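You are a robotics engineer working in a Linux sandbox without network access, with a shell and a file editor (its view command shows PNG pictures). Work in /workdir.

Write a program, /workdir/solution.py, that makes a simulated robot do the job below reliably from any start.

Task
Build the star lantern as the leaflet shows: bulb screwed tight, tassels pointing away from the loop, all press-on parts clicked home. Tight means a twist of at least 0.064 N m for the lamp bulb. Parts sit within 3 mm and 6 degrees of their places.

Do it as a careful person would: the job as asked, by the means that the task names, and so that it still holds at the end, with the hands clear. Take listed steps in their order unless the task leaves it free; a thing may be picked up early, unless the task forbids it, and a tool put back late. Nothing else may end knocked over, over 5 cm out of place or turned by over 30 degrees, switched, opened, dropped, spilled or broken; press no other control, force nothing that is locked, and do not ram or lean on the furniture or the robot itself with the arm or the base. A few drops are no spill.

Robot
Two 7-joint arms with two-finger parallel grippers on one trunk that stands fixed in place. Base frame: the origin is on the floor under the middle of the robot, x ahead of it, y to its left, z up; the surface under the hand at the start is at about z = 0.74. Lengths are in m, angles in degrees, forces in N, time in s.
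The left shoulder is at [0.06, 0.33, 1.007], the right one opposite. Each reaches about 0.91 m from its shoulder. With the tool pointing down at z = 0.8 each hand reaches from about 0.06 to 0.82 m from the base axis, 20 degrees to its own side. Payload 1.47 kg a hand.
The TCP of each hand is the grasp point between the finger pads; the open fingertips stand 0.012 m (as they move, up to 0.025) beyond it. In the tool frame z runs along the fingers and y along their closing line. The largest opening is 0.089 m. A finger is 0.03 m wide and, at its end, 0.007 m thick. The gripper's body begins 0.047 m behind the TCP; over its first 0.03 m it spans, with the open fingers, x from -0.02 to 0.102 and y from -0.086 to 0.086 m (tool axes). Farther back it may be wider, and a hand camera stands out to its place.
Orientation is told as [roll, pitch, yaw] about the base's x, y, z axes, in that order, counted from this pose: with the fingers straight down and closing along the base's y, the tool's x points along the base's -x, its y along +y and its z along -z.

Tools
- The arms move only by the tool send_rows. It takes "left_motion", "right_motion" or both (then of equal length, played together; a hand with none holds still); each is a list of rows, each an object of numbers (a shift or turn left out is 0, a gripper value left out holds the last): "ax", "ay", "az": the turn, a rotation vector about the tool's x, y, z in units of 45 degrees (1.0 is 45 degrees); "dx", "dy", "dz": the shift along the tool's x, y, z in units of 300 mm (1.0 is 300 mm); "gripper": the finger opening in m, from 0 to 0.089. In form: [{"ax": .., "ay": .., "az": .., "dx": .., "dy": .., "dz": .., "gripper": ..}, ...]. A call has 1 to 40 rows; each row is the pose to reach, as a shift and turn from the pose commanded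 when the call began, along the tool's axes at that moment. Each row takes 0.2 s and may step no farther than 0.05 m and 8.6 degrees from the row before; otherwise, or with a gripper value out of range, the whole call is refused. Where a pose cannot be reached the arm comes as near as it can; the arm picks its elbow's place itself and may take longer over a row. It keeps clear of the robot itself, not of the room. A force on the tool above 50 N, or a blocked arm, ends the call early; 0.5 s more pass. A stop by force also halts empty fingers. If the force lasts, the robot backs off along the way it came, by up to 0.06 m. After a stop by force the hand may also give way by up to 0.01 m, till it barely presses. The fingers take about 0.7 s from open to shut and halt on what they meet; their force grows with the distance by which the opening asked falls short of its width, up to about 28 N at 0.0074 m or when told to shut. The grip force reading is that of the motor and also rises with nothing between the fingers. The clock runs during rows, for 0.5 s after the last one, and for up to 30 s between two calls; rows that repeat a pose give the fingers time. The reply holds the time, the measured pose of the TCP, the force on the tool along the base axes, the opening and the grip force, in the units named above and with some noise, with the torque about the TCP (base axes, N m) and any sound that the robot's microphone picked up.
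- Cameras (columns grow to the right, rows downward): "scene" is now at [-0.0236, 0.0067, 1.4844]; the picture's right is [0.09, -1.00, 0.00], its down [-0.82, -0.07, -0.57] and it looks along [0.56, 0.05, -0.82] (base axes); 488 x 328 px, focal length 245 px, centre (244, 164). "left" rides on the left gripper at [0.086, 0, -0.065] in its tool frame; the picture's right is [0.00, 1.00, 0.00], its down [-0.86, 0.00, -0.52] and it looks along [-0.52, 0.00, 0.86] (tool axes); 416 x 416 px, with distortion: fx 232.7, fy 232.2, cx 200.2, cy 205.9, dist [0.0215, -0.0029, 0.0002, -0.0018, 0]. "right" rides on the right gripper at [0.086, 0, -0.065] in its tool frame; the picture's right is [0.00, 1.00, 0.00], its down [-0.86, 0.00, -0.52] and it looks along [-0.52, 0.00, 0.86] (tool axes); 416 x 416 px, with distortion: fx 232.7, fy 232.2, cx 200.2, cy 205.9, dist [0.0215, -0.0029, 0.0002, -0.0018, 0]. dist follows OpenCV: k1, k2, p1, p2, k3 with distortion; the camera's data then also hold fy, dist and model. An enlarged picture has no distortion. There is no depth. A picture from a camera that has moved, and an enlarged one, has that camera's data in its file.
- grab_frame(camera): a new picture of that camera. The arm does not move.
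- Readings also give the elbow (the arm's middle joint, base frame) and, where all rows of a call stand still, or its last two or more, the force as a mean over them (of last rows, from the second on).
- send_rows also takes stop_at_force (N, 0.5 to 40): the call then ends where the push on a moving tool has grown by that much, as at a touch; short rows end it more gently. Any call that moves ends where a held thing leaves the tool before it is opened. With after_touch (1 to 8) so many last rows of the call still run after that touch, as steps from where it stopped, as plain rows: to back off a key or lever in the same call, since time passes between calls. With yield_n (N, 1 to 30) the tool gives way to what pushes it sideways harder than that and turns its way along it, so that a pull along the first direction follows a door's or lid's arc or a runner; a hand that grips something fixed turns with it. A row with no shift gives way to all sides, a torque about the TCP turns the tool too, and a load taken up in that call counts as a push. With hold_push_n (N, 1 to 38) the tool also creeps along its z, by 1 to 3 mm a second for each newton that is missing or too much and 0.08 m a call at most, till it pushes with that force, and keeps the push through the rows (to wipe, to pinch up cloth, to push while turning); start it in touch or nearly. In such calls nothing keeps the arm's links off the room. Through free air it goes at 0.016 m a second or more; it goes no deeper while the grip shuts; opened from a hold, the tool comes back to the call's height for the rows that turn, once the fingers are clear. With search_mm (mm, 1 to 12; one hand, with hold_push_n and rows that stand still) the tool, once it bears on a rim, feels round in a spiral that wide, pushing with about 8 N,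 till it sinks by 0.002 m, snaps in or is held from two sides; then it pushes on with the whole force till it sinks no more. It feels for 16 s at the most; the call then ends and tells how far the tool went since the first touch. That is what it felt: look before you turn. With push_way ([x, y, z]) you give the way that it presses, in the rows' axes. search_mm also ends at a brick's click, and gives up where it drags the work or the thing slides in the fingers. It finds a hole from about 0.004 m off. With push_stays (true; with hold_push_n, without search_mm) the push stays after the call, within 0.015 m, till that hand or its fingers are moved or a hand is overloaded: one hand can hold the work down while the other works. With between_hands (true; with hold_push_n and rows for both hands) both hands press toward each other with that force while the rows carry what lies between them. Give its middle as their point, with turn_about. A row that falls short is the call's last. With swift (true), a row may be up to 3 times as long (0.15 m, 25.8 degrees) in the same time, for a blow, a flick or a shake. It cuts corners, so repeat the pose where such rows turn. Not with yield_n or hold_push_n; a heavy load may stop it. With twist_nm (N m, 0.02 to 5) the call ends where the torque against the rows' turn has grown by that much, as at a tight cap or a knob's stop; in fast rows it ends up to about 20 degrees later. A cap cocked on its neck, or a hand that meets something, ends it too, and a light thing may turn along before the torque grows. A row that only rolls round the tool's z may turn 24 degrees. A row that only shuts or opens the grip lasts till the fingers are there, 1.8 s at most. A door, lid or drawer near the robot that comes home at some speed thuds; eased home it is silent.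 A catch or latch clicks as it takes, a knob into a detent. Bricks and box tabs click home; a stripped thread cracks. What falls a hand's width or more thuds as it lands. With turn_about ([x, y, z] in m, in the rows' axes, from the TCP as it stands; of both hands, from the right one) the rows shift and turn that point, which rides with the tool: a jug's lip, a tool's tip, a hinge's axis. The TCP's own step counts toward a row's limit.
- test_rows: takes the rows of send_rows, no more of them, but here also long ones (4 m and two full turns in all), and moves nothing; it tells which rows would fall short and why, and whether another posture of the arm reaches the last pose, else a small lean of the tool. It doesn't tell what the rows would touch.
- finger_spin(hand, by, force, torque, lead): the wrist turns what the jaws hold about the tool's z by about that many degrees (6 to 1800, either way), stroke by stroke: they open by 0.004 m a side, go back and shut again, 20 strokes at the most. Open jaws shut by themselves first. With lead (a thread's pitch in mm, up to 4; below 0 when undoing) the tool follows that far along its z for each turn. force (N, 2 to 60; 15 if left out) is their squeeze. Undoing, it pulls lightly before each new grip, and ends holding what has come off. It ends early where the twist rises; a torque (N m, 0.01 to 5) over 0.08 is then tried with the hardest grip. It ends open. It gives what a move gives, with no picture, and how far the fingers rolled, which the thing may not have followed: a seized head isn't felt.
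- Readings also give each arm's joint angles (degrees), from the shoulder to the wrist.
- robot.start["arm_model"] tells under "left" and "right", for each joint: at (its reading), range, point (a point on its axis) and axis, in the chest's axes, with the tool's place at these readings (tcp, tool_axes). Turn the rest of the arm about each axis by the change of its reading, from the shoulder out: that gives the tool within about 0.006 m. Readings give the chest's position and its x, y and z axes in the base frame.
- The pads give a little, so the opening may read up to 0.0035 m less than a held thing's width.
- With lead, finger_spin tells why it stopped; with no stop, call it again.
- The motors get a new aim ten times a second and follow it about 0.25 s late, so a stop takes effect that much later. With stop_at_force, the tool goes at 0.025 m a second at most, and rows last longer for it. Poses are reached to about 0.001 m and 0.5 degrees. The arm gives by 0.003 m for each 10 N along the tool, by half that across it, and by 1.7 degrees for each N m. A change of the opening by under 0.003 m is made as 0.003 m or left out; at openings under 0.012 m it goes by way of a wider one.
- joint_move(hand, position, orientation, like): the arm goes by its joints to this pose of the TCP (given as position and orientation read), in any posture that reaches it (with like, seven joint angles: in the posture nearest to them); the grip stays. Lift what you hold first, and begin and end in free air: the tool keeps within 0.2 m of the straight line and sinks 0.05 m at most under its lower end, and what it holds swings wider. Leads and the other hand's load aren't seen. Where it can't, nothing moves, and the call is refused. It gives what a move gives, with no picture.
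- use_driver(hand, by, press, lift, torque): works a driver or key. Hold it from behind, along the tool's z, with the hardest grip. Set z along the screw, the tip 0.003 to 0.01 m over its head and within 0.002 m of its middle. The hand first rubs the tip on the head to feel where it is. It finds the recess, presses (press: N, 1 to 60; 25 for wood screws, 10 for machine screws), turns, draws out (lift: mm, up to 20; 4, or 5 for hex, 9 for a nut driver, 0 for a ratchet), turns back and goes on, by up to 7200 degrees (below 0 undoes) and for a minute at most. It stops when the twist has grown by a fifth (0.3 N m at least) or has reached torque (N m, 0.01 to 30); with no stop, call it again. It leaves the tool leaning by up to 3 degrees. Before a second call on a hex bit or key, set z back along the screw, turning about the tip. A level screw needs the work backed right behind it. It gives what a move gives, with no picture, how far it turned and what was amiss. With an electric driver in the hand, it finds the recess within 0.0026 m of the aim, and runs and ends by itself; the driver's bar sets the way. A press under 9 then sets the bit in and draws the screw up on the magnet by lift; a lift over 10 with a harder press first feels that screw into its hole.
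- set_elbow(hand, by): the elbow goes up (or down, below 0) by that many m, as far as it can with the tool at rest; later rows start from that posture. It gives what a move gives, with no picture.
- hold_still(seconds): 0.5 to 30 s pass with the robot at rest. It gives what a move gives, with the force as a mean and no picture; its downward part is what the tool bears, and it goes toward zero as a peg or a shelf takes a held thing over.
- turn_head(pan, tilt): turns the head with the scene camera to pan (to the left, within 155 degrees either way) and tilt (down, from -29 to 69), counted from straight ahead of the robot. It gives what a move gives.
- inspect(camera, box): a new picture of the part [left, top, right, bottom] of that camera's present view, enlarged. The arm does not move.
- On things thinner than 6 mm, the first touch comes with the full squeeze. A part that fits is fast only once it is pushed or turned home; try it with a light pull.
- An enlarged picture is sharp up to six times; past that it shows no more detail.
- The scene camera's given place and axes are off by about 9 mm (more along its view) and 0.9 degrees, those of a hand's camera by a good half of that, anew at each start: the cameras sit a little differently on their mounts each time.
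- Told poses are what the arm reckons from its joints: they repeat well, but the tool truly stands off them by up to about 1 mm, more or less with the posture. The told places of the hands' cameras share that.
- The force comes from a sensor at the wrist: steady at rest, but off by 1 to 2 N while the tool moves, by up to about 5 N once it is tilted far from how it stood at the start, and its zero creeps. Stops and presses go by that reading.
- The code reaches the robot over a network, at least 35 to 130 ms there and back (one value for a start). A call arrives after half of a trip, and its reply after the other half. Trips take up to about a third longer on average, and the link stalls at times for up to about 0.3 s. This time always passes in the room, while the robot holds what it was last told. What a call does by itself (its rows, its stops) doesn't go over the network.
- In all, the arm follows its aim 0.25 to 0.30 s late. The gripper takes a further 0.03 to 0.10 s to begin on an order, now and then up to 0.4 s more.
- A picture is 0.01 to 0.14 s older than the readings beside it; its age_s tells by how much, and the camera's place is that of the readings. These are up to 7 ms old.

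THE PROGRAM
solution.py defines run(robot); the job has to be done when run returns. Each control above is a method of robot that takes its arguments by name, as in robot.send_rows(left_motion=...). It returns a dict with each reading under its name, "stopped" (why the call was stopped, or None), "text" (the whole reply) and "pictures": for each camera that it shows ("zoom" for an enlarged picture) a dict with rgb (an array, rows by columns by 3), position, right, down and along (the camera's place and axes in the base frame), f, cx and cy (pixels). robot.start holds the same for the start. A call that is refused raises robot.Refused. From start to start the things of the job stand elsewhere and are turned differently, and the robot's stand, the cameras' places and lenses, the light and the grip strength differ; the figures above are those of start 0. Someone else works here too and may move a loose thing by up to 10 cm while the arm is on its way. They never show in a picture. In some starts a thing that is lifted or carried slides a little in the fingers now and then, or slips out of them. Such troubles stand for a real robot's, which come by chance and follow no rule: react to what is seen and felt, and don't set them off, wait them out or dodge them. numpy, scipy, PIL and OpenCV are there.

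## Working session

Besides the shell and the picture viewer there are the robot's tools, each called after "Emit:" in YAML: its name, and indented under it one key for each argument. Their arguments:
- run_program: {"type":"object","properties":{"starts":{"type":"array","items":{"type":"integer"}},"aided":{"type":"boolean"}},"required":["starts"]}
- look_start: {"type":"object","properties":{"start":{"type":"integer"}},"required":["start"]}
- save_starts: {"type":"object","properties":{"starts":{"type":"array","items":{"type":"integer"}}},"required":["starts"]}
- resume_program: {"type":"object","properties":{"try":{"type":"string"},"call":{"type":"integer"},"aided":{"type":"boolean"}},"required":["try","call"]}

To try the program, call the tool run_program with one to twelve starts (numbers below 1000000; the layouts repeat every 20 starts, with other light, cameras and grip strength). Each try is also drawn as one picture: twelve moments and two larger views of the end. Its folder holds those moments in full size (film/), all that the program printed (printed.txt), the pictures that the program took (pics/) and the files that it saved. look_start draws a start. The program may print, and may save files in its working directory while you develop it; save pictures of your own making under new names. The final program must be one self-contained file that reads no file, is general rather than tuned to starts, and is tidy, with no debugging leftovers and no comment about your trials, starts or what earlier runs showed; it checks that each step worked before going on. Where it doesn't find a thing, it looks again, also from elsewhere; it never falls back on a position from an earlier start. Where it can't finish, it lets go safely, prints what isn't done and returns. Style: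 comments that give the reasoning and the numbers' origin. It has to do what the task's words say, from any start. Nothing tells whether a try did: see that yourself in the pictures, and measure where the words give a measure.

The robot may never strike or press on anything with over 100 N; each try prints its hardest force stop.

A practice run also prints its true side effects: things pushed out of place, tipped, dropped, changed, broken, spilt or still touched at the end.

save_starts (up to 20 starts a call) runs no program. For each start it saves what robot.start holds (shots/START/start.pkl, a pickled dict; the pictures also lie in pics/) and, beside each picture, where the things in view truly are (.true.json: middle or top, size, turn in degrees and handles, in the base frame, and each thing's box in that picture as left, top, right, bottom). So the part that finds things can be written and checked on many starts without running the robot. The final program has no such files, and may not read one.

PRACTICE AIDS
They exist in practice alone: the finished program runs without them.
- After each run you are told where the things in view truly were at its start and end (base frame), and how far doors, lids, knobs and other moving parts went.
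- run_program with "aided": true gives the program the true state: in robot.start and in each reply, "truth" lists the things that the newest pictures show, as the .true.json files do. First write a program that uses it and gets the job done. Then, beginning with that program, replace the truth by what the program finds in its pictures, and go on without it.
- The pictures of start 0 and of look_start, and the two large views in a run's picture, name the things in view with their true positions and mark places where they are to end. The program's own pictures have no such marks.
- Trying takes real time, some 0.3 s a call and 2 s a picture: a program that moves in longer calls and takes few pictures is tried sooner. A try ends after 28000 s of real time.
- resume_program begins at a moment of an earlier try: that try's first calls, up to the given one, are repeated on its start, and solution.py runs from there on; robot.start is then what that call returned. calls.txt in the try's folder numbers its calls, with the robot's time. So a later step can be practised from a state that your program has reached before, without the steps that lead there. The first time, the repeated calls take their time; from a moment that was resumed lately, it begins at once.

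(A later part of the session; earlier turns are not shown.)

```bash
cd /workdir && sed -n 1,380p dev/p6_job.py
```

```text
# ---------------------------------------------------------------------------------------------
# The job

@dataclass
class Plan:
    cost: float
    arm: Arm = None
    thing: Thing = None
    grip: np.ndarray = None     # the tool's pose in the part's axes
    width: float = None         # the part's, between the pads
    direct: bool = None         # whether it can go straight to its place, or has to be turned over first
    lookout: np.ndarray = None  # from where the hand first looks at it
    joints: np.ndarray = None


def grown(points, margin):
    return np.vstack([points + margin * side * axis for axis in (X, Y, Z) for side in (1, -1)])


def awkwardness(T):
    """The cost of a tool's lean. Over 60 degrees its body would lie on the table; sideways, a finger soon does."""
    return (tilt(T) / 25) ** 2 + 4 * T[2, 1] ** 2 if tilt(T) < 60 and abs(T[2, 1]) < 0.75 else np.inf


def attitudes(part, grip):
    """The ways to lay a part on the level 0 with that grip, the best first: each a cost and a pose. Upright is best."""
    ways = []
    for axis, angle in part.lays:
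        T = part.lying(min((turn(axis, angle) @ spin for spin in part.turns()), key=lambda T: awkwardness(T @ grip)), 0)
        cost = min(abs(angle), 180 - abs(angle) * part.reversible) / 8 + awkwardness(T @ grip)
        if cost < np.inf and apply(T @ grip, BULK.corners)[:, 2].min() > 12 * MM:
            ways.append((cost, T))
    return sorted(ways, key=lambda way: way[0])


def deepest(frame, width, floors):
    """How far to the side of a hold the pads reach farthest over it, and how far that is.

    Each floor is a pose of the part, and the height above which the fingertips have to stay then.
    """
    xs, depths = np.linspace(-10, 10, 9) * MM, 12 * MM
    for T, floor in floors:
        x, y, z, height = (T @ frame)[2]
        lowest = height + x * xs - abs(x) * PAD - abs(y) * ((width + OPENING) / 2 + 8 * MM)
        depths = np.minimum(depths, (lowest - floor) / -z)
    best = np.argmax(depths - 0.2 * np.abs(xs))
    return xs[best], depths[best]


def grips(thing):
    """The grips with which a thing can go straight to its place: each a cost, the tool in its axes, and a width."""
    part, heights, options = thing.part, thing.cloud[:, 2], []
    floor = heights.min() + min(0.12 * np.ptp(heights), 2 * MM)
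    likes = part.turns() + [part.flipped(spin) for spin in part.turns() if part.reversible]
    for hold, lean, like in itertools.product(part.holds, range(-72, 73, 8), likes):
        frame = hold.frame @ turn(Y, lean) @ DOWN
        T = thing.pose @ like @ frame
        if awkwardness(T) < np.inf and abs(T[2, 1]) < 0.4:
            x, depth = deepest(frame, hold.width, [(thing.pose @ like, floor), (np.eye(4), part.bare)])
            if depth > -1.5 * MM:
                cost = hold.cost + (lean / 40) ** 2 + awkwardness(T) + max(0, 1.5 - depth / MM)
                options.append((cost, like @ frame @ pose([x, 0, depth - fingertip(hold.width)]), hold.width))
    return options


def squeezed(points, x, tip):
    """How pads round x that reach to tip meet points in tool axes: the cost, and the two sides' y; or None."""
    def between(margin):
        return points[(np.abs(points[:, 0] - x) < PAD + margin) & (points[:, 2] < tip + margin)]

    inner = between(-2 * MM)
    if len(inner) < 4:
        return None
    low, high = inner[:, 1].min(), inner[:, 1].max()
    if not 4 * MM < high - low < 0.089 - 6 * MM or np.ptp(between(3 * MM)[:, 1]) > high - low + 1.5 * MM:
        return None  # too wide, or a wedge that would squirt out
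    a, b = (inner[np.abs(inner[:, 1] - side) < 0.7 * MM, ::2] for side in (low, high))
    skew = norm(np.maximum(a.min(0) - b.max(0), b.min(0) - a.max(0)).clip(0)) / (high - low)
    return (8 * skew, low, high) if skew < 0.4 else None


def pinches(thing):
    """Like grips, but of any kind: these only serve to lay a thing down in the open, and more upright."""
    part, options = thing.part, []
    points = apply(thing.pose, np.vstack([part.shape.cloud, part.shape.corners])) - thing.middle
    yaws = np.r_[heading(thing.pose[:, 0]) + np.arange(0, 360, 18), heading(thing.pose[:, 2]) + np.arange(0, 360, 90)]
    xs, rises = np.array([0, 10, -10, 20, -20, 35, -35, 60, -60]) * MM, np.array([1.5, 5, 9]) * MM
    for yaw, lean in itertools.product(yaws, range(-55, 56, 11)):
        R = turn(Z, yaw) @ turn(Y, lean) @ DOWN
        local, found = points @ R[:3, :3], []
        for x, rise in itertools.product(xs, rises):
            tip = min(12 * MM, (R[2, 0] * x - abs(R[2, 0]) * PAD - points[:, 2].min() - rise) / -R[2, 2])
            if pinch := squeezed(local, x, tip):
                cost, low, high = pinch
                T = pose(thing.middle) @ R @ pose([x, (low + high) / 2, tip - fingertip(high - low)])
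                found.append((cost + 30 * abs(x) + 200 * rise + awkwardness(R), inv(thing.pose) @ T, high - low))
        for more, _ in attitudes(part, found[0][1])[:1] if found else ():
            options += [(cost + more + 5, grip, width) for cost, grip, width in found]  # 5 for the detour
    return options


class Job:
    def __init__(self, robot):
        self.link = Link(robot)
        self.arms = self.left, self.right = Arm(self.link, 'left'), Arm(self.link, 'right')
        self.table = Table(self.arms)
        self.scene = Camera(self.link, 'scene')
        self.parked = set()
        self.stock, self.trail = 1, []  # how many parts of the present kind should be found, and where to start
        self.tried = []                 # the tool's poses in grips that have not got the part any farther
        self.origin = None              # the tool's pose as it took the part that it holds
        self.askew = []                 # the steps whose parts have snapped on askew

    # ----- getting about

    def headroom(self, arm, T, points):
        """The room that a travelling hand has at T, with what it holds. It keeps 40 mm off the table."""
        return min(self.table.clearance(T, arm.gap, points, arm.held), arm.lowest(T) - self.table.height - 0.04,
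                   fingers(round(arm.gap / MM)).distance(apply(inv(T), points)))

    def way_is_clear(self, arm, postures, points, margin):
        """Whether the hand passes everything by the margin as the joints turn evenly from posture to posture.

        Only close to the first and the last it may have as little room as it has there.
        """
        ends = [arm.chain.forward(postures[k])[0] for k in (0, -1)]
        rooms = [self.headroom(arm, T, points) - 2 * MM for T in ends]
        for start, end in itertools.pairwise(postures):
            count = int(np.abs(end - start).max() / 3) + 3
            path = [arm.chain.forward(joints)[0] for joints in np.linspace(start, end, count)]
            places = np.array([T[:3, 3] for T in path])
            if (norm(places - np.linspace(places[0], places[-1], count), axis=1).max() > 0.18
                    or places[:, 2].min() < places[[0, -1], 2].min() - 0.04):
                return False  # joint_move would take another way than this one
            for T in path:
                needed = min(margin, *(room + 10 * margin * apart(T, U)[0] for room, U in zip(rooms, ends)))
                if self.headroom(arm, T, points) < needed:
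                    return False
        return True

    def ways(self, arm, T, joints):
        """Ways to T in that posture, as lists of poses with their postures: straight, higher, nearer the robot."""
        for up, back in ((0, 0), (0.04, 0), (0.1, 0), (0.1, 0.1), (0.2, 0.15), (0.2, 0.25), (0.1, -0.1), (0.2, -0.15)):
            for pieces in (1, 2, 3):
                legs, way, start = [], [], arm.joints
                for U, near in ((arm.aim, arm.joints), (T, joints)):
                    out = (U[:3, 3] - arm.shoulder) * [1, 1, 0]
                    U = pose(up * Z - out / norm(out) * min(max(norm(out) - 0.35, 0), back)) @ U
                    legs.append((U, arm.chain.inverse(U, near)))
                for U, end in [leg for leg in legs if up and arm.chain.strain(leg[1]) < np.inf] + [(T, joints)]:
                    share = pieces if np.abs(end - start).max() > 45 else 1
                    way += [(arm.chain.forward(q)[0], q) for q in np.linspace(start, end, share + 1)[1:-1]] + [(U, end)]
                    start = end
                yield way

    def travel(self, arm, T, joints):
        """Takes the hand to T by the first way that is clear. The robot refuses those that come near itself."""
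        self.parked.discard(arm)
        points = self.table.obstacles()
        for margin in (20 * MM, 8 * MM, 2 * MM):
            for way in self.ways(arm, T, joints):
                if self.way_is_clear(arm, [arm.joints] + [q for _, q in way], points, margin):
                    with contextlib.suppress(Refusal):
                        for U, q in way:
                            arm.swing(U, q)
                        return
        raise Trouble(f'no clear way for the {arm.name} arm')

    def choose(self, arm, options, start=None):
        """The cheapest of (cost, poses) options, with the posture's strain and the way there added."""
        start = arm.joints if start is None else start
        best = np.inf, None, None
        for cost, poses in sorted(options, key=lambda option: option[0]):
            if cost >= best[0]:
                break
            strain, joints = arm.chain.posture(*poses)
            if joints is not None and cost + strain + np.abs(joints - start).max() / 200 < best[0]:
                best = cost + strain + np.abs(joints - start).max() / 200, poses, joints
        return best

    def visit(self, arm, poses, costs=itertools.repeat(0)):
        """Takes the hand to the cheapest and easiest of the poses."""
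        points = self.table.obstacles()
        _, chosen, joints = self.choose(arm, [(cost, [T]) for cost, T in zip(costs, poses)
                                              if self.table.clearance(T, arm.gap, points) > 0.02])
        if chosen is None:
            raise Trouble(f'out of the {arm.name} arm\'s reach')
        self.travel(arm, chosen[0], joints)

    def park(self, arm):
        """Beside its own shoulder a hand is out of the other's way and out of the head's view."""
        if arm not in self.parked:
            spot = [0.15, 1.85 * arm.shoulder[1], self.table.height + 0.26]
            self.visit(arm, [pose(spot) @ turn(Z, a) @ DOWN for a in range(0, 360, 45)])
            self.parked.add(arm)

    def use(self, arm):
        self.park(self.left if arm is self.right else self.right)

    def go_handiest(self, options, gap):
        """Takes the arm that does it best to the first pose of the cheapest option. Returns it, and the poses."""
        choices = [(self.choose(arm, options), arm) for arm in self.arms]
        (_, poses, joints), arm = min(choices, key=lambda choice: choice[0][0] + (choice[1] in self.parked))
        if poses is None:
            raise Trouble('neither arm can get at it')
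        self.use(arm)
        arm.set_gap(gap)
        self.travel(arm, poses[0], joints)
        return arm, poses

    def facing(self, arm, target, distance, yaw, tilt=0):
        """The tool's pose in which its camera looks at the target from that distance."""
        T = turn(Z, yaw) @ turn(Y, tilt) @ DOWN
        return pose(target - apply(T @ arm.lens, distance * Z)) @ T

    def face(self, arm, spot, sides, leans, views=()):
        """Takes the hand to where its camera looks at a spot in about one of the directions, unlike the views."""
        ways = list(itertools.product(sides, (0.23, 0.28), (0, 25, -25, 50, -50), leans))
        poses = [self.facing(arm, spot, distance, side + yaw, lean) for side, distance, yaw, lean in ways]
        costs = [(yaw / 40) ** 2 + (lean / 25) ** 2
                 + 9 * any(apart(T @ arm.lens, view.place)[0] < 0.08 for view in views)
                 for T, (_, _, yaw, lean) in zip(poses, ways)]
        self.visit(arm, poses, costs)

    # ----- learning the scene

    def scene_view(self, low, high):
        corners = block((low[0], high[0]), (low[1], high[1]), (self.table.height,)) / MM
        return self.scene.zoom(corners, self.scene.whole.place)

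    def calibrate(self, arm):
        """Finds how the hand's camera sits on its mount: from all sides it must show the same lantern."""
        self.use(arm)
        table, sightings = self.table, []
        centre = table.lantern[:3, 3]
        outward = heading(centre - arm.shoulder)
        levels = np.arange(-21, 22, 7) * MM  # along its view the camera may be off by a good 15 mm
        for yaw, lean in ((60, 0), (120, 30), (180, 0), (240, 30), (300, 0), (90, -15), (270, -15)):
            with contextlib.suppress(Trouble):
                if len(sightings) < 5:
                    self.visit(arm, [self.facing(arm, centre, 0.26, outward + yaw, lean)])
                    view = arm.look()
                    if (T := table.find_lantern(view, (4, 4, 6, 1, 1, 2), levels)) is not None:
                        sightings.append((view, T))
        views = [view for view, _ in sightings]
        for _ in range(2):  # with the mount roughly right, the fits start closer and know what the hand hides
            arm.camera.mount, table.lantern = reconcile(sightings, table.height + FACE)
            sightings = [(view, T) for view in views
                         if (T := table.track_lantern(view, play=(2, 2, 2, 1, 1, 1))) is not None]
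        if sum(apart(T, table.lantern)[0] < 2 * MM for _, T in sightings) < 3:
            raise Trouble(f'the views of the {arm.name} hand do not agree')
        table.balance(sightings[0][0])

    def spot_lantern(self):
        """Finds the lantern with the head's camera, turning the head if need be. Returns the view."""
        for arm in self.arms:
            self.park(arm)
        for pan, down in ((0, 55), (20, 50), (-20, 50), (0, 62)):
            self.link.call('turn_head', pan=pan, tilt=down)
            self.scene.look()
            view = self.scene_view((0.25, -0.35), (0.85, 0.35))
            T = self.table.find_lantern(view, (5, 5, 10, 1, 1, 2))
            if T is not None:
                self.table.lantern = T
                return view
        raise Trouble('the lantern was not found')

    def prepare(self):
        table = self.table
        first, seen = self.spot_lantern(), table.lantern
        view = self.scene_view(seen[:3, 3] - [0.2, 0.3, 0], seen[:3, 3] + [0.42, 0.3, 0])
        table.balance(view)
        table.find_leaflet(view)
        for arm in self.arms:
            self.calibrate(arm)
        # The head's camera is set right by the lantern as the hands have measured it.
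        for arm in self.arms:
            self.park(arm)
        seen = table.find_lantern(self.scene_view((0.25, -0.35), (0.85, 0.35)), (5, 5, 10, 1, 1, 2))
        if seen is None:
            raise Trouble('the lantern was not found again')
        self.scene.mount = inv(first.told) @ table.lantern @ inv(turned_like(seen, table.lantern)) @ first.place
        for area in self.survey():
            table.find_clutter(*area)
        for corner in np.array([[0.3, -0.5, 0], [0.3, 0.5, 0]]):  # the shoulders hide these from the head
            if any(table.missing(part) for part in PARTS if (part is SLAT) == (corner[1] > 0)):
                table.gather(*((view, corner - 0.18, corner + 0.18) for view in self.views_round(corner, 0.2)))
        table.laid_out = [Thing(thing.part, thing.pose) for thing in table.loose]

    def survey(self):
        """Searches the table with the head's camera."""
        for arm in self.arms:
            self.park(arm)
        areas = [(self.scene_view(low, high), low, high) for low, high in
                 (((0.2, 0.05), (0.88, 0.7)), ((0.2, -0.33), (0.88, 0.33)), ((0.2, -0.7), (0.88, -0.05)))]
        self.table.gather(*areas)
        return areas

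    def views_round(self, spot, reach):
        """Pictures from three sides, by a hand's camera, of what lies within reach of a spot."""
        table, views = self.table, []
        spot = np.r_[spot[:2], table.height + 0.02]
        arm = min(self.arms, key=lambda arm: norm(arm.shoulder - spot))
        self.use(arm)
        arm.set_gap(0.089)
        for side in heading(spot - arm.shoulder) + np.array([70, 180, 290]):
            try:
                self.face(arm, spot, [side], (0, 15, -15, 30, -30), views)
            except Trouble:
                continue
            view = arm.look(grown(spot, reach))
            T = table.track_lantern(view) if table.on_lantern(spot, 0.03) else None
            if T is not None:  # the lantern ties the views together better than the joints do
                view.told = table.lantern @ inv(T) @ view.told
            view.blockers += table.assembly()
            views.append(view)
        return views

    def hunt(self, step, spot):
        """Searches round a spot for the step's part, and looks closer at what seems to be it."""
        table, part = self.table, step.part
        seat, views = table.lantern @ step.seat, self.views_round(spot, 0.2)
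        seat = seat if norm(spot - seat[:3, 3]) < 0.12 else None
        thing, score = table.find_fallen(part, views, spot, 0.18, seat)
        if 0.3 < score < 0.8:
            reach = norm(np.ptp(thing.cloud, axis=0)) / 2 + 0.03
            closer = self.views_round(thing.middle, reach)
            better = table.find_fallen(part, closer, thing.middle, reach, seat, [thing.pose])
            if better[1] > 0.5 or score < 0.65:
                thing, score = better
        if score > 0.5:
            table.loose.append(thing)
        table.gather(*((view, spot - 0.15, spot + 0.15) for view in views))

    def find(self, step):
        """Searches until the stock of the step's part is known: along its trail, with the head, then everywhere."""
        table, tried = self.table, []
        start = self.trail[-1] if self.trail else np.array([0.4, 0.5 if step.part is SLAT else -0.3, 0])
        sweep = sorted((np.array([x, y, 0]) for x in (0.34, 0.52, 0.7) for y in np.arange(-0.5, 0.6, 0.2)),
                       key=lambda spot: norm((spot - start)[:2]))
        for spot in self.trail[-1:] + [None] + self.trail[::-1] + sweep:
            if len(table.known(step.part)) >= self.stock:
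                return
            if spot is None:
                self.survey()
            elif all(norm((spot - other)[:2]) > 0.08 for other in tried):
                tried.append(spot)
                self.hunt(step, spot)
        self.stock = 1
        if not table.known(step.part):
            raise Missing(f'no {step.part.name} was found')

    def see_lantern(self, view):
        """The lantern slides at a light push, so it is measured anew each time."""
        table = self.table
        T = table.track_lantern(view)
        if T is None:
            T = table.find_lantern(view, (3, 3, 1, 0.2, 0.2, 2))
        if T is None:
            table.doubtful = True
            raise Trouble('the lantern is not where it was')
        table.lantern = T

    # ----- planning a grip

    def room_cost(self, T, gap, points, held=None):
        room = self.table.clearance(T, gap, points, held)
        return 4 * max(0, 1 - room / (10 * MM)) ** 2 if room > 0 else np.inf

    def hover(self, T, step):
        """The pose above T at which the part is carried: its underside 22 mm higher than the shade's peg."""
        return raised(T, 85 * MM - step.seat[2, 3])

    def seatings(self, step, grip, width, points):
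        """The options for putting a part in its place with that grip."""
        poses = [self.table.lantern @ step.seat @ spin @ grip for spin in step.part.turns()]
        return [(self.room_cost(raised(T, max(0, -step.part.bare)), width + RELEASE, points), [self.hover(T, step), T])
                for T in poses]
```

```bash
cd /workdir && sed -n 380,760p dev/p6_job.py
```

```text
                for T in poses]

    def plan(self, arm, thing, options, step):
        """The best of the grips for this arm. With a step, it has to reach the part's place as well."""
        part, points = thing.part, self.table.obstacles(without=thing)
        best, placings = Plan(np.inf), {}
        for cost, grip, width in sorted(options, key=lambda option: option[0]):
            if cost >= best.cost:
                break
            T = thing.pose @ grip
            cost += self.room_cost(T, width + OPENING, points)
            cost += 2 * sum(np.less(apart(T, U), (0.02, 20)).all() for U in self.tried)
            if cost >= best.cost or BULK.distance(apply(inv(grip), part.shape.cloud)) < 5 * MM:
                continue
            aside = T[:3, 1] * [1, 1, 0] * np.sign(T[:3, 1] @ (arm.shoulder - T[:3, 3]))
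            lookout = pose(0.11 * Z + 0.05 * aside) @ T
            cost, _, joints = self.choose(arm, [(cost + self.room_cost(lookout, 0.089, points), [lookout, T])])
            if step and cost < best.cost:
                upright = inv(part.nearest(inv(grip), DOWN))
                alike = upright.round(2).tobytes()
                if alike not in placings:
                    placings[alike] = self.choose(arm, self.seatings(step, upright, width, points), joints)[0]
                cost += placings[alike]
            if cost < best.cost:
                best = Plan(cost, arm, thing, grip, width, bool(step), lookout, joints)
        return best

    def best_plan(self, step):
        table, best = self.table, Plan(np.inf)
        # One that fell on the lantern is in the way. Else level ones go first, and of those the nearest.
        things = [thing for thing in table.known(step.part) if table.on_lantern(thing.middle)] or table.known(step.part)
        things.sort(key=lambda thing: norm(thing.middle - table.lantern[:3, 3]) - thing.pose[2, 2])
        for ways, goal in ((grips, step), (pinches, None)):
            for thing in things:
                options = ways(thing)
                for arm in sorted(self.arms, key=lambda arm: norm(arm.shoulder - thing.middle)):
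                    best = min(best, self.plan(arm, thing, options, goal), key=lambda plan: plan.cost)
                    if best.cost < 7:
                        return best
        if best.cost < np.inf:
            return best
        self.lose_track(things[0])
        raise Trouble(f'no way to take a {step.part.name}')

    # ----- taking

    def lose_track(self, thing):
        """Strikes a thing off the list, so that it is searched for anew unless it gets fitted."""
        self.stock, self.trail = len(self.table.known(thing.part)), [thing.middle]
        self.table.loose.remove(thing)

    def holds_good(self, plan, before):
        """Whether a plan still suits its thing, which was thought to lie at before."""
        table, thing = self.table, plan.thing
        distance, angle = apart(before, thing.pose)
        room = table.clearance(thing.pose @ plan.grip, plan.width + OPENING, table.obstacles(without=thing))
        return thing in table.loose and distance < 0.02 and angle < 15 and room > -MM

    def approach(self, step):
        """Brings a hand close over a part for the step, looking twice on the way down. Returns the plan."""
        table, part = self.table, step.part
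        for _ in range(5):
            self.free_hands()
            self.find(step)
            plan = self.best_plan(step)
            arm, thing = plan.arm, plan.thing
            self.tried.append(thing.pose @ plan.grip)
            self.use(arm)
            arm.set_gap(plan.width + OPENING)
            self.travel(arm, plan.lookout, plan.joints)
            before, near = thing.pose, thing.middle
            self.stock, self.trail = len(table.known(part)), [near]
            reach = np.array([0.15, 0.15, 0]) if part is SLAT else np.array([0.1, 0.1, 0])
            wide = arm.look(np.array([near + reach * [x, y, 0] for x in (-1, 1) for y in (-1, 1)]))
            wide.blockers += table.assembly()
            table.review(wide, near - 1.4 * reach, near + 1.4 * reach)
            if thing in table.loose and part is not SLAT:
                table.identify(wide, thing)
            if not self.holds_good(plan, before):
                continue
            T = thing.pose @ plan.grip
            arm.slide(raised(T, 0.1))
            arm.slide(raised(T, thing.cloud[:, 2].max() + 0.02 - arm.lowest(T)))
            close = arm.look(grown(thing.cloud, 8 * MM))
            close.blockers += table.assembly()
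            views = [view for view in (wide, close) if view.sees(thing.cloud).mean() > 0.3]
            thing.pose, score = locate(views, part, part.variants(thing.pose), 2 * MM) if views else (thing.pose, 1)
            if score < 0.45:
                table.loose.remove(thing)
            elif self.holds_good(plan, before):
                return plan
        raise Trouble(f'the {part.name} does not lie as it seemed')

    def take(self, step):
        plan = self.approach(step)
        arm, thing, part = plan.arm, plan.thing, step.part
        self.lose_track(thing)
        T = thing.pose @ plan.grip
        arm.slide(raised(T, thing.cloud[:, 2].max() + 5 * MM - arm.lowest(T)))
        if not arm.lower(T):
            if (arm.pose - T)[2, 3] > 3 * MM:
                raise Trouble(f'the fingers met something beside the {part.name}')
            arm.slide(raised(T, (arm.pose - T)[2, 3] + MM))  # they were on the table
        arm.set_gap(0)
        if abs(arm.gap - plan.width + 1.5 * MM) > 3.5 * MM:
            arm.set_gap(plan.width + OPENING)
            raise Trouble(f'the fingers missed the {part.name}')
        grip = inv(arm.pose) @ thing.pose
        grip[1, 3] = inv(plan.grip)[1, 3]  # the pads draw the part to the middle between them
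        grip = part.nearest(grip, DOWN)
        arm.held, arm.trail, self.origin = (part, grip), self.trail, arm.pose
        arm.slide(raised(arm.aim, 0.07))
        if not plan.direct:
            raise Trouble(f'the {part.name} has to be laid down anew first')
        self.tried = []
        return arm

    def lay_down(self, arm):
        """Puts the held part down as upright as the grip allows, where a part lay at first and there is room."""
        (part, grip), points = arm.held, self.table.obstacles()
        options = [(30, [raised(self.origin, 0.07), self.origin])]
        for place in self.table.laid_out:
            if (place.part is SLAT) == (part is SLAT):
                spot = pose(np.r_[place.middle[:2], place.cloud[:, 2].min()]) @ turn(Z, heading(place.pose[:, 0]))
                # The table's front edge is at x = 0.21, and a round part may roll.
                crowding = 0.05 / (norm(points - place.middle, axis=1).min() + MM) + 40 * max(0, 0.38 - place.middle[0])
                yaws = range(0, 360, 180 if part is SLAT else 45)  # a slat has to lie across its rails
                for (cost, attitude), yaw in itertools.product(attitudes(part, inv(grip)), yaws):
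                    T = spot @ turn(Z, yaw) @ attitude @ inv(grip)
                    cost += crowding + self.room_cost(raised(T, 4 * MM), arm.gap + RELEASE, points, arm.held)
                    options.append((cost, [raised(T, 0.07), T]))
        _, poses, joints = self.choose(arm, options)
        if poses is None:
            raise Trouble(f'no way to put the {part.name} down')
        self.travel(arm, poses[0], joints)
        arm.slide(raised(poses[1], 0.025))
        arm.lower(raised(poses[1], -4 * MM), 3)
        arm.let_go()
        arm.slide(arm.aim @ pose(-0.03 * Z), 8 * MM)  # going straight up, a finger under the part would tip it back

    def free_hands(self):
        """Gets both hands empty, and clear of all that is on the table."""
        for arm in self.arms:
            arm.rise(self.table.height + 0.09)
            if arm.held:
                self.lay_down(arm)
                arm.rise(self.table.height + 0.09)

    # ----- fitting

    def measure_held(self, arm):
        """Finds how the part sits in the fingers: it may have slid or turned between the pads."""
        part, grip = arm.held
        expected = arm.pose @ grip
        view = arm.look(grown(apply(expected, part.shape.cloud), 10 * MM))
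        T, score = settle([view], part.shape, expected, (3,) * 6, 0.85 if part is SLAT else 0.7)
        T, score = likeliest([(T, score)] + [settle([view], part.shape, U, (3,) * 6, 0) for U in part.variants(T)])
        if score < 0.45:
            raise Trouble(f'the {part.name} is not seen in the fingers')
        # One view tells depth poorly, so the known height in the fingers counts unless the edges disagree.
        steady, steady_score = fit([view], part.shape, expected, (1.5, 1.5, 0.7, 1.5, 0.7, 2),
                                   arm.pose[:3, :3], 1.5 * MM, start=T)
        arm.held = part, inv(arm.pose) @ (steady if steady_score > score - 0.04 else T)
        return view

    def take_aim(self, arm, step):
        """Brings the held part over its place. Returns the tool's pose that seats it."""
        part = step.part
        for _ in range(4):
            view = self.measure_held(arm)
            grip = arm.held[1]
            if part is not SLAT:
                view = arm.look()
            view.blockers = view.blockers + [(part.shape, arm.pose @ grip)]
            self.see_lantern(view)
            T = part.nearest(self.table.lantern @ step.seat, arm.pose @ grip) @ inv(grip)
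            distance, angle = apart(self.hover(T, step), arm.aim)
            if distance < 0.015 and angle < 6:  # from farther off the errors would not drop out
                return T
            self.go_over(arm, step)
        raise Trouble(f'the {part.name} does not stay over its place')

    def go_over(self, arm, step):
        _, poses, joints = self.choose(arm, self.seatings(step, inv(arm.held[1]), arm.gap, self.table.obstacles()))
        if poses is None:
            raise Trouble(f'no way to the place of the {step.name}')
        self.travel(arm, poses[0], joints)

    def insert(self, arm, step):
        """Lowers the held part over its posts, peg or socket. Returns the force on the tool in free air.

        After a miss it is measured anew. If it lands on the rim again, a part with one hole feels for
        it, which may drag the lantern a little. A slat, which has two, is tried a little to each side.
        """
        def entered():
            return self.link.snaps > snaps or (arm.pose - T)[2, 3] < enough

        snaps, enough = self.link.snaps, min(step.entry - 2.5 * MM, max(9 * MM, 4 * MM - step.part.bare))
        offsets = ((0, 0), (0, 0), (1, 0), (-1, 0), (0, 1), (0, -1), (2, 0), (-2, 0))
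        for misses, (x, y) in enumerate(offsets if step.part is SLAT else offsets[:5]):
            self.go_over(arm, step)
            T = self.take_aim(arm, step)
            across = T[:3, 1] * [1, 1, 0]
            T = pose((x * np.cross(across, Z) + y * across) * MM) @ T
            arm.slide(raised(T, step.entry + 4 * MM))
            idle = arm.force
            arm.lower(raised(T, -2 * MM))
            if misses and not entered() and step.part is not SLAT and (arm.pose - T)[2, 3] < step.entry + 3 * MM:
                arm.feel_for_hole()
            if entered():
                return idle
            arm.slide(self.hover(T, step))
        raise Trouble(f'the {step.name} does not go on')

    def straighten(self, arm, step):
        """Turns the held part on its peg if it has slid in the fingers. Once it is home it no longer turns."""
        with contextlib.suppress(Trouble):  # unseen here, it is still checked once it has been let go
            self.measure_held(arm)
        T = arm.pose @ arm.held[1]
        error = heading(step.part.nearest(inv(self.table.lantern @ step.seat) @ T, np.eye(4))[:, 0])
        if abs(error) > 2.5:
            arm.slide(pose(T[:3, 3]) @ turn(Z, -error) @ pose(-T[:3, 3]) @ arm.aim)

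    def place(self, arm, step):
        snaps = self.link.snaps
        try:
            idle = self.insert(arm, step)
            if step.part.crown and self.link.snaps == snaps:
                if step.part.period:
                    self.straighten(arm, step)
                arm.bear_down(16, idle)  # more would push it through the fingers
        except Trouble:
            if self.link.snaps == snaps:  # after a snap, lifting the part would lift the lantern
                raise
        arm.let_go()
        arm.slide(self.hover(arm.aim, step))

    def check(self, arm, step):
        """Makes sure that the part is on its posts, peg or socket. Returns its pose."""
        table, part, seat = self.table, step.part, self.table.lantern @ step.seat
        if part is SLAT:  # along its length it looks much the same with an end on top of a post
            self.face(arm, seat[:3, 3], heading(seat[:, 0]) + np.array([90, 270]), (0, -15, 10))
        view = arm.look()
        self.see_lantern(view)
        seat = table.lantern @ step.seat
        view.blockers += table.assembly()
        if part is SLAT:
            ends = [likeliest(fit([view], SLAT_END, T, (0.5, 0.5, 1, 0.2, 0.2, 0.2), reach=1.5 * MM)
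                              for T in part.variants(seat @ spin, np.arange(0, 0.04, 3 * MM))) for spin in part.turns()]
            T = raised(seat, max((end - seat)[2, 3] for end, _ in ends))
            score = min(score for _, score in ends) + 0.1  # one side of that shape is no edge of the slat
        else:
            T, score = likeliest(fit([view], part.shape, T, (0.4, 0.4, 2, 1, 1, 3))
                                 for T in part.variants(seat, (0, 4 * MM)))
        if score < 0.5 or not table.in_place(step, T):
            raise Trouble(f'the {step.name} is not seen in its place')
        return T

    def press(self, step, thing):
        """Presses a part home with the fingertips. The task names up to 35 N for that."""
        (height, gap), snaps = step.part.crown, self.link.snaps
        crown, points = apply(self.table.lantern @ step.seat, height * Z), self.table.obstacles(without=thing)
        options = []
        for yaw, lean in itertools.product(range(0, 360, 30), (0, 10, -10, 20, -20, 30, -30)):
            R = turn(Z, yaw) @ turn(Y, lean) @ DOWN
            T = pose(crown - apply(R, [-np.sign(lean) * PAD, 0, fingertip(gap)])) @ R
            cost = abs(lean) / 8 + self.room_cost(raised(T, 2 * MM), gap, points)
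            options.append((cost, [raised(T, 0.04), raised(T, -0.015), T]))
        arm, (_, _, T) = self.go_handiest(options, gap)
        idle = arm.force
        arm.slide(raised(T, 0.014))
        arm.lower(raised(T, -3 * MM))
        arm.bear_down(42, idle)
        arm.slide(self.hover(T, step))
        if self.link.snaps == snaps:
            raise Trouble(f'the {step.name} did not snap home')

    def screw(self, step):
        """Takes the standing bulb from above and turns it until the twist rises."""
        def grip(axes):  # the pads cover the globe's straight part when the fingertips are 29 mm above the seat
            return pose(apply(self.table.lantern @ step.seat, (29 * MM + fingertip(width)) * Z), axes[:3, :3])

        width = BULB.holds[0].width
        poses = [grip(turn(Z, yaw) @ DOWN) for yaw in range(0, 360, 30)]
        arm, _ = self.go_handiest([(0, [raised(T, 0.05), T]) for T in poses], width + 16 * MM)
        self.see_lantern(arm.look())
        T = grip(arm.aim)
        arm.slide(raised(T, 0.03))
        if not arm.lower(T):
            raise Trouble('the fingers met the bulb')
        for _ in range(5):
            # The task asks for 0.064 N m; at about 0.13 N m the lantern would turn on its mat. The pitch is 2.5 mm.
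            arm.read(self.link.call('finger_spin', hand=arm.name, by=360, force=20, torque=0.075, lead=2.5))
            arm.aim = arm.pose
            if 'twist' in (arm.stopped or ''):
                break
        else:
            raise Trouble('the bulb does not get tight')
        arm.set_gap(width + 12 * MM)
        arm.slide(raised(arm.aim, 0.06))
        if apart(self.check(arm, step), self.table.lantern @ step.seat)[0] > 2.5 * MM:
            raise Trouble('the bulb got tight before it was down')

    def seated(self, step, snapped):
        """The step's part if it is on its posts, peg or socket already, else None."""
        for thing in self.table.known(step.part):
            if self.table.in_place(step, thing.pose):
                return thing
            if snapped and apart(thing.pose, self.table.lantern @ step.seat)[0] < 6 * MM:
                self.askew.append(step)  # it has to stay so: a pull would lift the whole lantern
                return thing
        return None

    def fit_part(self, step, snaps):
        """One attempt at a step, from whatever state the last one left; snaps is their count before the first."""
        table = self.table
        self.free_hands()
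        if table.doubtful:
            self.spot_lantern()
            table.doubtful = False
        self.find(step)
        thing = self.seated(step, self.link.snaps > snaps)
        if thing is None:
            arm = self.take(step)
            self.place(arm, step)
            thing = Thing(step.part, self.check(arm, step))
            table.loose.append(thing)
        try:
            if step.part is BULB:
                self.screw(step)
            elif step.part.crown and self.link.snaps == snaps:
                self.press(step, thing)
        finally:
            self.lose_track(thing)
        table.fitted.append(step)
        self.stock, self.trail = 1, []

    def withdraw(self):
        self.free_hands()
        for arm in self.arms:
            self.park(arm)


def persist(name, tries, action, *arguments):
    """Repeats an action until it has gone well. Returns whether it has."""
    while tries > 0:
        try:
            action(*arguments)
            return True
        except (Trouble, ValueError, cv2.error) as trouble:  # the last two: a picture that no fit can make sense of
            print(f'{name}: {trouble}')
            tries -= 5 if isinstance(trouble, Missing) else 1  # searching the same table again seldom helps
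    return False


def run(robot):
    job = Job(robot)
    if persist('looking about', 3, job.prepare):
        for step in STEPS:
            if not persist(step.name, 15, job.fit_part, step, job.link.snaps):
                break
    persist('withdrawing', 3, job.withdraw)
    undone = [step.name for step in STEPS if step not in job.table.fitted or step in job.askew]
    print('Not done: ' + ', '.join(undone) if undone else 'The lantern is built.')
```

```bash
cd /workdir && cat dev/off.py dev/hook.py dev/t13.py | head -220; ls runs/043_start33 | head -60
```

```text
import glob,pickle,time,sys
exec(''.join(open(f).read() for f in sorted(glob.glob('/workdir/dev/p[0-9]_*.py')))); exec(open('/workdir/dev/hook.py').read())
class Cam: pass
def load(f):
    d=pickle.load(open(f,'rb')); c=Cam(); c.name=d['cam']; c.mount=d['mount']; c.white=d['white']; v=View(d['pic'],c)
    if d.get('tool') is not None: v.blockers=[(fingers(round(d['gap']/MM)),d['tool']),(BODY,d['tool'])]
    return v,d
def sheet(ims,cols,name='pics/m.png',w=None):
    if w: ims=[cv2.resize(i,(w,int(i.shape[0]*w/i.shape[1])),interpolation=cv2.INTER_AREA) for i in ims]
    h=max(i.shape[0] for i in ims); w=max(i.shape[1] for i in ims); M=np.zeros((h*((len(ims)+cols-1)//cols),w*cols,3),np.uint8)
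    for k,i in enumerate(ims): M[k//cols*h:k//cols*h+i.shape[0],k%cols*w:k%cols*w+i.shape[1]]=i
    Image.fromarray(M).save(name)
def label(im,t): im=im.copy(); cv2.putText(im,t,(4,16),0,0.5,(0,0,0),3); cv2.putText(im,t,(4,16),0,0.5,(255,255,255),1); return im
NAMES={'star slat':SLAT,'rosette':ROSETTE,'tassel':TASSEL,'centre star':STAR,'lamp shade':SHADE,'lamp bulb':BULB,'spacer bead':BEAD}
PAL={'red':(255,0,0),'orange':(255,140,0),'yellow':(255,255,0),'green':(0,200,0),'blue':(0,80,255),'magenta':(255,0,255),'white':(255,255,255),'brown':(110,60,20)}
Job.tried=[]; Job.askew=[]
# ======================= dev harness =======================
import pickle, time, os, traceback
from PIL import Image
np.set_printoptions(precision=2, suppress=True, linewidth=200)
class Spy:
    def __init__(s, r, n=0): s._r=r; s.n=s.n0=n; s.start=r.start; s.Refused=r.Refused; s.truth={}; s.clock=0; s.last=None
    def __getattr__(s, name):
        f=getattr(s._r,name)
        def g(**kw):
            if s.n-s.n0>CAP and name!='grab_frame': raise SystemError('cap')
            s.n+=1; rep=f(**kw); s.last=rep; s.clock=rep.get('clock',s.clock)
            if 'truth' in rep and name in('inspect','grab_frame'): s.truth=rep['truth']
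            if name=='inspect':
                p=rep['pictures']['zoom']; s.pic=(s.n,kw['camera'],p)
            extra=[l for l in rep['text'].split('\n') if l.startswith('heard')]
            if name in('send_rows','finger_spin','joint_move'):
                h=kw.get('hand') or ('left' if 'left_motion' in kw else 'right')
                open('calls.log','a').write(f"{s.n} {s.clock:.1f} {name} {h} {np.array(rep[h+'_position'])*1000} {rep[h+'_orientation']} F{rep[h+'_wrist_force']} T{rep[h+'_torque']} gap {rep[h+'_finger_gap']} {kw.get('stop_at_force','')} {(rep['stopped'] or '')[:170]} {rep['text'][:400]*('search_mm' in kw)!r} {extra or ''} {rep.get('fingers rolled','')}\n")
            if extra: log('   ',*extra)
            return rep
        return g
def log(*a): open('log.txt','a').write(f'[{SPY.n} {SPY.clock:.0f}s] '+' '.join(map(str,a))+'\n')
def six(T): return np.r_[T[:3,3]/MM, Rotation.from_matrix(T[:3,:3]).as_euler('xyz',degrees=True)].round(2)
def draw(view, items, sc=2):
    im = cv2.resize(view.raw, None, fx=sc, fy=sc, interpolation=cv2.INTER_CUBIC)
    for shape, T in items:
        P, _ = shape.outline(apply(inv(T), view.eye)); P=apply(T,P)
        for u, v in view.project(P[view.sees(P)]):
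            cv2.circle(im, (int(((u + .5) * sc - .5) * 16), int(((v + .5) * sc - .5) * 16)), 12, (0, 255, 255), -1, cv2.LINE_AA, 4)
    return im
SHARED={'FITTINGS':FITTINGS,'BACK':BACK,'SLAT_END':SLAT_END,'BODY':BODY,'PRINT':PRINT,**{p.name:p for p in PARTS},**{p.name+'.shape':p.shape for p in PARTS},**{'step '+s.name:s for s in STEPS}}
CLASSES={c.__name__:c for c in (Job,Link,Arm,Chain,Camera,View,Table,Thing,Shape,Plan)}
class Pk(pickle.Pickler):
    def persistent_id(s,o):
        if isinstance(o,Spy): return 'robot'
        if isinstance(o,type) and CLASSES.get(o.__name__) is o: return 'class '+o.__name__
        if isinstance(o,(Shape,Part,Step,Print)):
            for k,v in SHARED.items():
                if v is o: return k
    def reducer_override(s,o):
        if type(o).__name__ in CLASSES and not isinstance(o,type): return object.__new__,(type(o),),o.__dict__
        return NotImplemented
class Unpk(pickle.Unpickler):
    def persistent_load(s,k): return globals().get('SPY') if k=='robot' else CLASSES[k[6:]] if k.startswith('class ') else SHARED[k]
def save(o,name):
    with open(name,'wb') as f: Pk(f).dump(o)
def restore(name): return Unpk(open(name,'rb')).load()
def wrap(cls,name,after=None,before=None):
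    f=getattr(cls,name)
    def g(self,*a,**k):
        c=before(self,*a,**k) if before else None
        r=f(self,*a,**k)
        if after: after(self,r,c,*a,**k)
        return r
    setattr(cls,name,g)
def instrument():
    global fit,locate
    ol=locate
    def locate(views,part,guesses,reach=4*MM):
        r=ol(views,part,guesses,reach)
        if reach==2*MM and r[1]<.55: log(f'close {r[1]:.2f} n={len(views)}'); save([(v,[(part.shape,r[0])]) for v in views],f'c{SPY.n:03d}.pkl')
        return r
    of=fit; LAST=[]
    def fit(views,model,T,*a,**k):
        r=of(views,model,T,*a,**k); LAST.append((views,model,T,r)); return r
    def shot(tag,view,items):
        save((view,items),f'v{SPY.n:03d}_{tag}.pkl')
    def plan_done(j,p,c,step):
        log('plan',step.name,p.arm.name,'' if p.direct else 'TURN',f'cost {p.cost:.1f} at',six(p.thing.pose).round(),'grip',six(p.grip@DOWN).round(),f'tilt {tilt(p.thing.pose@p.grip):.0f} cpu {time.time()-c:.1f}')
    wrap(Job,'best_plan',plan_done,lambda j,s:time.time())
    def held(j,r,c,arm):
        T=arm.pose@arm.held[1]; L=[x[3][1] for x in LAST if x[0][0] is r]; log(f'held {max(L[1::2]):.2f}/{L[-1]:.2f} n={len(L)//2} change',six(inv(c)@arm.held[1]),'gap',arm.gap); shot('held',r,[(arm.held[0].shape,T)])
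    wrap(Job,'measure_held',held,lambda j,arm:arm.held[1])
    def lant(j,r,c,view):
        sc=[x[3][1] for x in LAST if x[1] is PRINT][-1]; log(f'lantern {sc:.2f} change',six(inv(c)@j.table.lantern)); LAST.clear()
    wrap(Job,'see_lantern',lant,lambda j,view:j.table.lantern)
    def chk(j,r,c,arm,step):
        h=len(LAST)//2; two=[max(g,key=lambda x:x[3][1]) for g in (LAST[:h],LAST[h:])]
        log(f'check {step.name}',*(f'{x[3][1]:.2f}' for x in two),six(inv(j.table.lantern@step.seat)@r),*([f'rival {max(x[3][1] for x in LAST[2:h]+LAST[h+2:]):.2f}'] if step.part is SLAT else [])); shot('check',LAST[-1][0][0],[(x[1],x[3][0]) for x in two])
    wrap(Job,'check',chk)
    def fallen(t,r,c,part,views,spot,reach,hints=None,more=()):
        log('hunt',part.name,(spot/MM).round(),len(views),'views ->',six(r[0].pose).round(),'in place' if t.in_place(SPY.step,r[0].pose) else '',f'best {r[1]:.2f} cpu {time.time()-c:.1f}')
        save((t,part,views,spot,reach,hints,r),f'h{SPY.n:03d}.pkl')
    wrap(Table,'find_fallen',fallen,lambda t,*a:time.time())
    wrap(Arm,'feel_for_hole',lambda a,r,c:log('search',*((a.pose-c[0])[:3,3]/MM).round(1),f'F{a.force[2]:.0f} {SPY.clock-c[1]:.0f}s',(a.stopped or '')[:90]),lambda a:(a.pose,SPY.clock))
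    wrap(Job,'lay_down',lambda j,r,c,arm:log('laid',six(arm.pose@pose(.03*Z)@c).round(),f'tilt {tilt(arm.pose):.0f}'),lambda j,arm:arm.held[1])
    def low(arm,r,c,T,force=4): log('  lower',r,'short by',(arm.pose-T)[:3,3]/MM,'F',arm.force)
    wrap(Arm,'lower',low)
    def bear(arm,r,c,limit,idle): log('  bear',limit,'went',(arm.pose-c)[:3,3]/MM,'F',arm.force)
    wrap(Arm,'bear_down',bear,lambda arm,*a:arm.pose)
    wrap(Table,'gather',lambda t,r,c,*a:(log('gathered',[(x.part.name,(x.middle*1000).round().tolist()) for x in t.loose if x not in c],'missing',[p.name for p in PARTS if t.missing(p)>0]) if any(x not in c for x in t.loose) else None),lambda t,*a:list(t.loose))
    def rev(t,r,c,view,low,high):
        gone=[(x,p) for x,p in c if x not in t.loose]
        if gone: log('lost',*[x.part.name for x,p in gone]); save((view,[(x.part.shape,q) for x,p in gone for q in (p,x.pose)]),f'v{SPY.n:03d}_lost.pkl')
    wrap(Table,'review',rev,lambda t,*a:[(x,x.pose) for x in t.loose])
    oi=Trouble.__init__
    def ti(self,*a):
        log('TROUBLE',*a,traceback.extract_stack()[-2].name,*(f'{x[3][1]:.2f}' for x in LAST[-3:])); oi(self,*a)
        if LAST: shot('trouble',LAST[-1][0][-1],[(LAST[-1][1],LAST[-1][3][0])])
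    Trouble.__init__=ti
    def start(j,step,snaps):
        log('=====',step.name,f'real {time.time()-T0:.0f}'); save(j,f'job{SPY.n:03d}.pkl'); SPY.step=step
    wrap(Job,'fit_part',None,start)
    for f in EXTRA: f()
    wrap(Job,'prepare',lambda j,r,c:log('prepared',six(j.table.lantern),[six(a.camera.mount) for a in j.arms]))
def final(robot):
    t=robot.grab_frame(camera='scene').get('truth')
    if not t: return
    back=[x for x in t if x['name']=='lantern back'][0]; L=pose(back['centre'])@turn(Z,back['yaw']+90)@pose((-.011,0,-.016))
    names={'star slat':SLAT,'rosette':ROSETTE,'tassel':TASSEL,'centre star':STAR,'lamp shade':SHADE,'lamp bulb':BULB,'spacer bead':BEAD}
    out=[]
    for st in STEPS:
        c=apply(L@st.seat,(st.part.shape.corners.min(0)+st.part.shape.corners.max(0))/2*[st.part is not STAR,1,1]); xs=[x for x in t if names.get(x['name']) is st.part]
        if not xs: out.append(f'{st.name}:unseen'); continue
        x=min(xs,key=lambda x:norm(x['centre']-c)); d=(x['centre']-c)/MM
        yaw=(x['yaw']-back['yaw']+{SLAT:-90-heading(st.seat[:,0])}.get(st.part,0)); p={SLAT:180,STAR:72,ROSETTE:30,TASSEL:360}.get(st.part)
        out.append(f"{st.name}:{d.round().astype(int).tolist()}"+(f"y{(yaw+p/2)%p-p/2:.0f}" if p else '')+(f"t{x['tilt']}" if x['tilt'] else ''))
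    log('FINAL',' '.join(out).replace(', ',','))
_run=run
CAP=800; RESUME=None; EXTRA=[]
def run(robot):
    global SPY,T0
    T0=time.time(); SPY=Spy(robot); instrument()
    try:
        if RESUME:
            SPY.n=SPY.n0=int(RESUME.split('job')[-1][:-4]); job=restore(RESUME)
            Job.__new__=lambda cls,*a:job; Job.__init__=lambda *a:None; Job.prepare=lambda self:None
            ofp=Job.fit_part; Job.fit_part=lambda j,step,n:None if step in j.table.fitted else ofp(j,step,n)
        _run(SPY)
    except Exception: log(traceback.format_exc()[-900:]); print('EXC')
    final(robot)
    log('end',f'real {time.time()-T0:.0f}')
exec(open('/workdir/dev/off.py').read())
ims=[]
for f in sys.argv[1:]:
    if f.endswith('.png'): ims.append(label(np.array(Image.open(f).convert('RGB')),f[-16:])); continue
    v,items=restore(f); ims.append(label(draw(v,items,1),f.split('/')[-1]))
sheet(ims,3)
calls.log
calls.txt
film
film.png
h141.pkl
h202.pkl
h247.pkl
h253.pkl
h278.pkl
h284.pkl
h309.pkl
h315.pkl
h340.pkl
h346.pkl
h371.pkl
h377.pkl
h402.pkl
h408.pkl
h433.pkl
h439.pkl
h464.pkl
h470.pkl
h487.pkl
h493.pkl
h518.pkl
h524.pkl
h549.pkl
h555.pkl
h580.pkl
h586.pkl
h715.pkl
h743.pkl
h771.pkl
h798.pkl
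job038.pkl
job071.pkl
job112.pkl
job134.pkl
job159.pkl
job177.pkl
job195.pkl
job220.pkl
job240.pkl
job271.pkl
job302.pkl
job333.pkl
job364.pkl
job395.pkl
job426.pkl
job457.pkl
job480.pkl
job511.pkl
job542.pkl
job573.pkl
job604.pkl
job624.pkl
job646.pkl
job708.pkl
job736.pkl
job764.pkl
```

```bash
cd /workdir && ls runs/043_start33/v* | head -30; grep -n "lantern" runs/043_start33/log.txt | head -30; grep -h "lantern 0\." runs/04[0-3]_start*/log.txt 2>/dev/null | grep -o "lantern 0\.[0-9]*" | sort | uniq -c
```

```text
runs/043_start33/v054_held.pkl
runs/043_start33/v060_check.pkl
runs/043_start33/v071_check.pkl
runs/043_start33/v087_held.pkl
runs/043_start33/v097_check.pkl
runs/043_start33/v128_held.pkl
runs/043_start33/v134_trouble.pkl
runs/043_start33/v153_held.pkl
runs/043_start33/v159_check.pkl
runs/043_start33/v171_held.pkl
runs/043_start33/v177_check.pkl
runs/043_start33/v189_held.pkl
runs/043_start33/v195_trouble.pkl
runs/043_start33/v214_held.pkl
runs/043_start33/v220_check.pkl
runs/043_start33/v234_held.pkl
runs/043_start33/v240_trouble.pkl
runs/043_start33/v265_held.pkl
runs/043_start33/v271_trouble.pkl
runs/043_start33/v296_held.pkl
runs/043_start33/v302_trouble.pkl
runs/043_start33/v327_held.pkl
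runs/043_start33/v333_trouble.pkl
runs/043_start33/v358_held.pkl
runs/043_start33/v364_trouble.pkl
runs/043_start33/v389_held.pkl
runs/043_start33/v395_trouble.pkl
runs/043_start33/v420_held.pkl
runs/043_start33/v426_trouble.pkl
runs/043_start33/v451_held.pkl
7:[55 111s] lantern 0.99 change [-0.03  1.82  0.03  0.06  0.02  0.1 ]
9:[60 118s] lantern 0.99 change [-0.13  0.54 -0.03  0.04 -0.   -0.13]
11:[65 125s] lantern 0.97 change [-0.29 -0.63 -0.12 -0.05 -0.1   0.04]
13:[71 194s] lantern 0.56 change [-1.    1.52  0.19 -0.01  0.06 -0.68]
19:[88 224s] lantern 0.83 change [ 0.02 -1.07 -0.02 -0.02 -0.01 -0.13]
22:[97 235s] lantern 0.71 change [-0.06  0.08 -0.15 -0.03  0.    0.01]
32:[128 284s] lantern 0.67 change [0.12 1.3  0.1  0.01 0.   0.14]
35:[134 299s] lantern 0.72 change [-0.14 -0.08 -0.22  0.05  0.02 -0.01]
42:[153 341s] lantern 0.58 change [ 0.21  0.06  0.2  -0.02  0.01 -0.  ]
44:[159 355s] lantern 0.64 change [-0.1  -0.19  0.05 -0.02  0.01  0.01]
50:[171 371s] lantern 0.65 change [ 0.1   0.48 -0.04  0.02  0.01  0.02]
52:[177 383s] lantern 0.70 change [ 0.27 -0.34 -0.08  0.01 -0.05 -0.04]
58:[189 399s] lantern 0.76 change [-0.23 -0.13  0.33 -0.01  0.03 -0.01]
60:[195 411s] lantern 0.81 change [ 0.13  0.13 -0.27 -0.02 -0.02  0.02]
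67:[214 462s] lantern 0.75 change [-0.33  0.21 -0.03  0.04 -0.02 -0.15]
70:[220 474s] lantern 0.77 change [ 0.2   0.01 -0.01 -0.02  0.    0.15]
76:[234 492s] lantern 0.80 change [ 0.14 -0.14  0.23  0.01  0.04  0.  ]
78:[240 503s] lantern 0.74 change [-0.07 -0.18 -0.27 -0.01 -0.03  0.02]
86:[265 579s] lantern 0.67 change [-0.08  0.25  0.37  0.01  0.04 -0.04]
88:[271 591s] lantern 0.74 change [ 0.15 -0.13 -0.26 -0.   -0.02  0.03]
96:[296 662s] lantern 0.81 change [ 0.09 -0.    0.11 -0.05 -0.    0.02]
99:[302 673s] lantern 0.79 change [-0.21 -0.01 -0.12  0.02 -0.03 -0.02]
107:[327 757s] lantern 0.82 change [ 0.05  0.02 -0.04 -0.02  0.03  0.02]
109:[333 768s] lantern 0.79 change [-0.05 -0.02 -0.11  0.03 -0.03 -0.04]
117:[358 839s] lantern 0.82 change [-0.04 -0.13  0.08 -0.03  0.04  0.02]
119:[364 850s] lantern 0.79 change [ 0.21  0.31  0.06  0.03 -0.03 -0.01]
127:[389 921s] lantern 0.83 change [-0.23 -0.01  0.06  0.04 -0.01 -0.01]
129:[395 932s] lantern 0.78 change [-0.11 -0.17 -0.25 -0.01 -0.02  0.02]
137:[420 1006s] lantern 0.82 change [-0.18  0.04 -0.03 -0.    0.04 -0.  ]
139:[426 1017s] lantern 0.79 change [ 0.57 -0.05 -0.08 -0.02 -0.03  0.01]
      1 lantern 0.56
      1 lantern 0.58
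      1 lantern 0.64
      1 lantern 0.65
      1 lantern 0.66
      2 lantern 0.67
      1 lantern 0.70
      3 lantern 0.71
      1 lantern 0.72
      1 lantern 0.73
      2 lantern 0.74
      1 lantern 0.75
      1 lantern 0.76
      1 lantern 0.77
      3 lantern 0.78
     10 lantern 0.79
      1 lantern 0.80
      4 lantern 0.81
      6 lantern 0.82
      4 lantern 0.83
      7 lantern 0.84
      5 lantern 0.85
      4 lantern 0.86
      7 lantern 0.87
      1 lantern 0.88
      2 lantern 0.89
      3 lantern 0.90
      7 lantern 0.91
      8 lantern 0.92
      3 lantern 0.93
      4 lantern 0.94
      6 lantern 0.95
      6 lantern 0.96
      5 lantern 0.97
      3 lantern 0.98
      2 lantern 0.99
```

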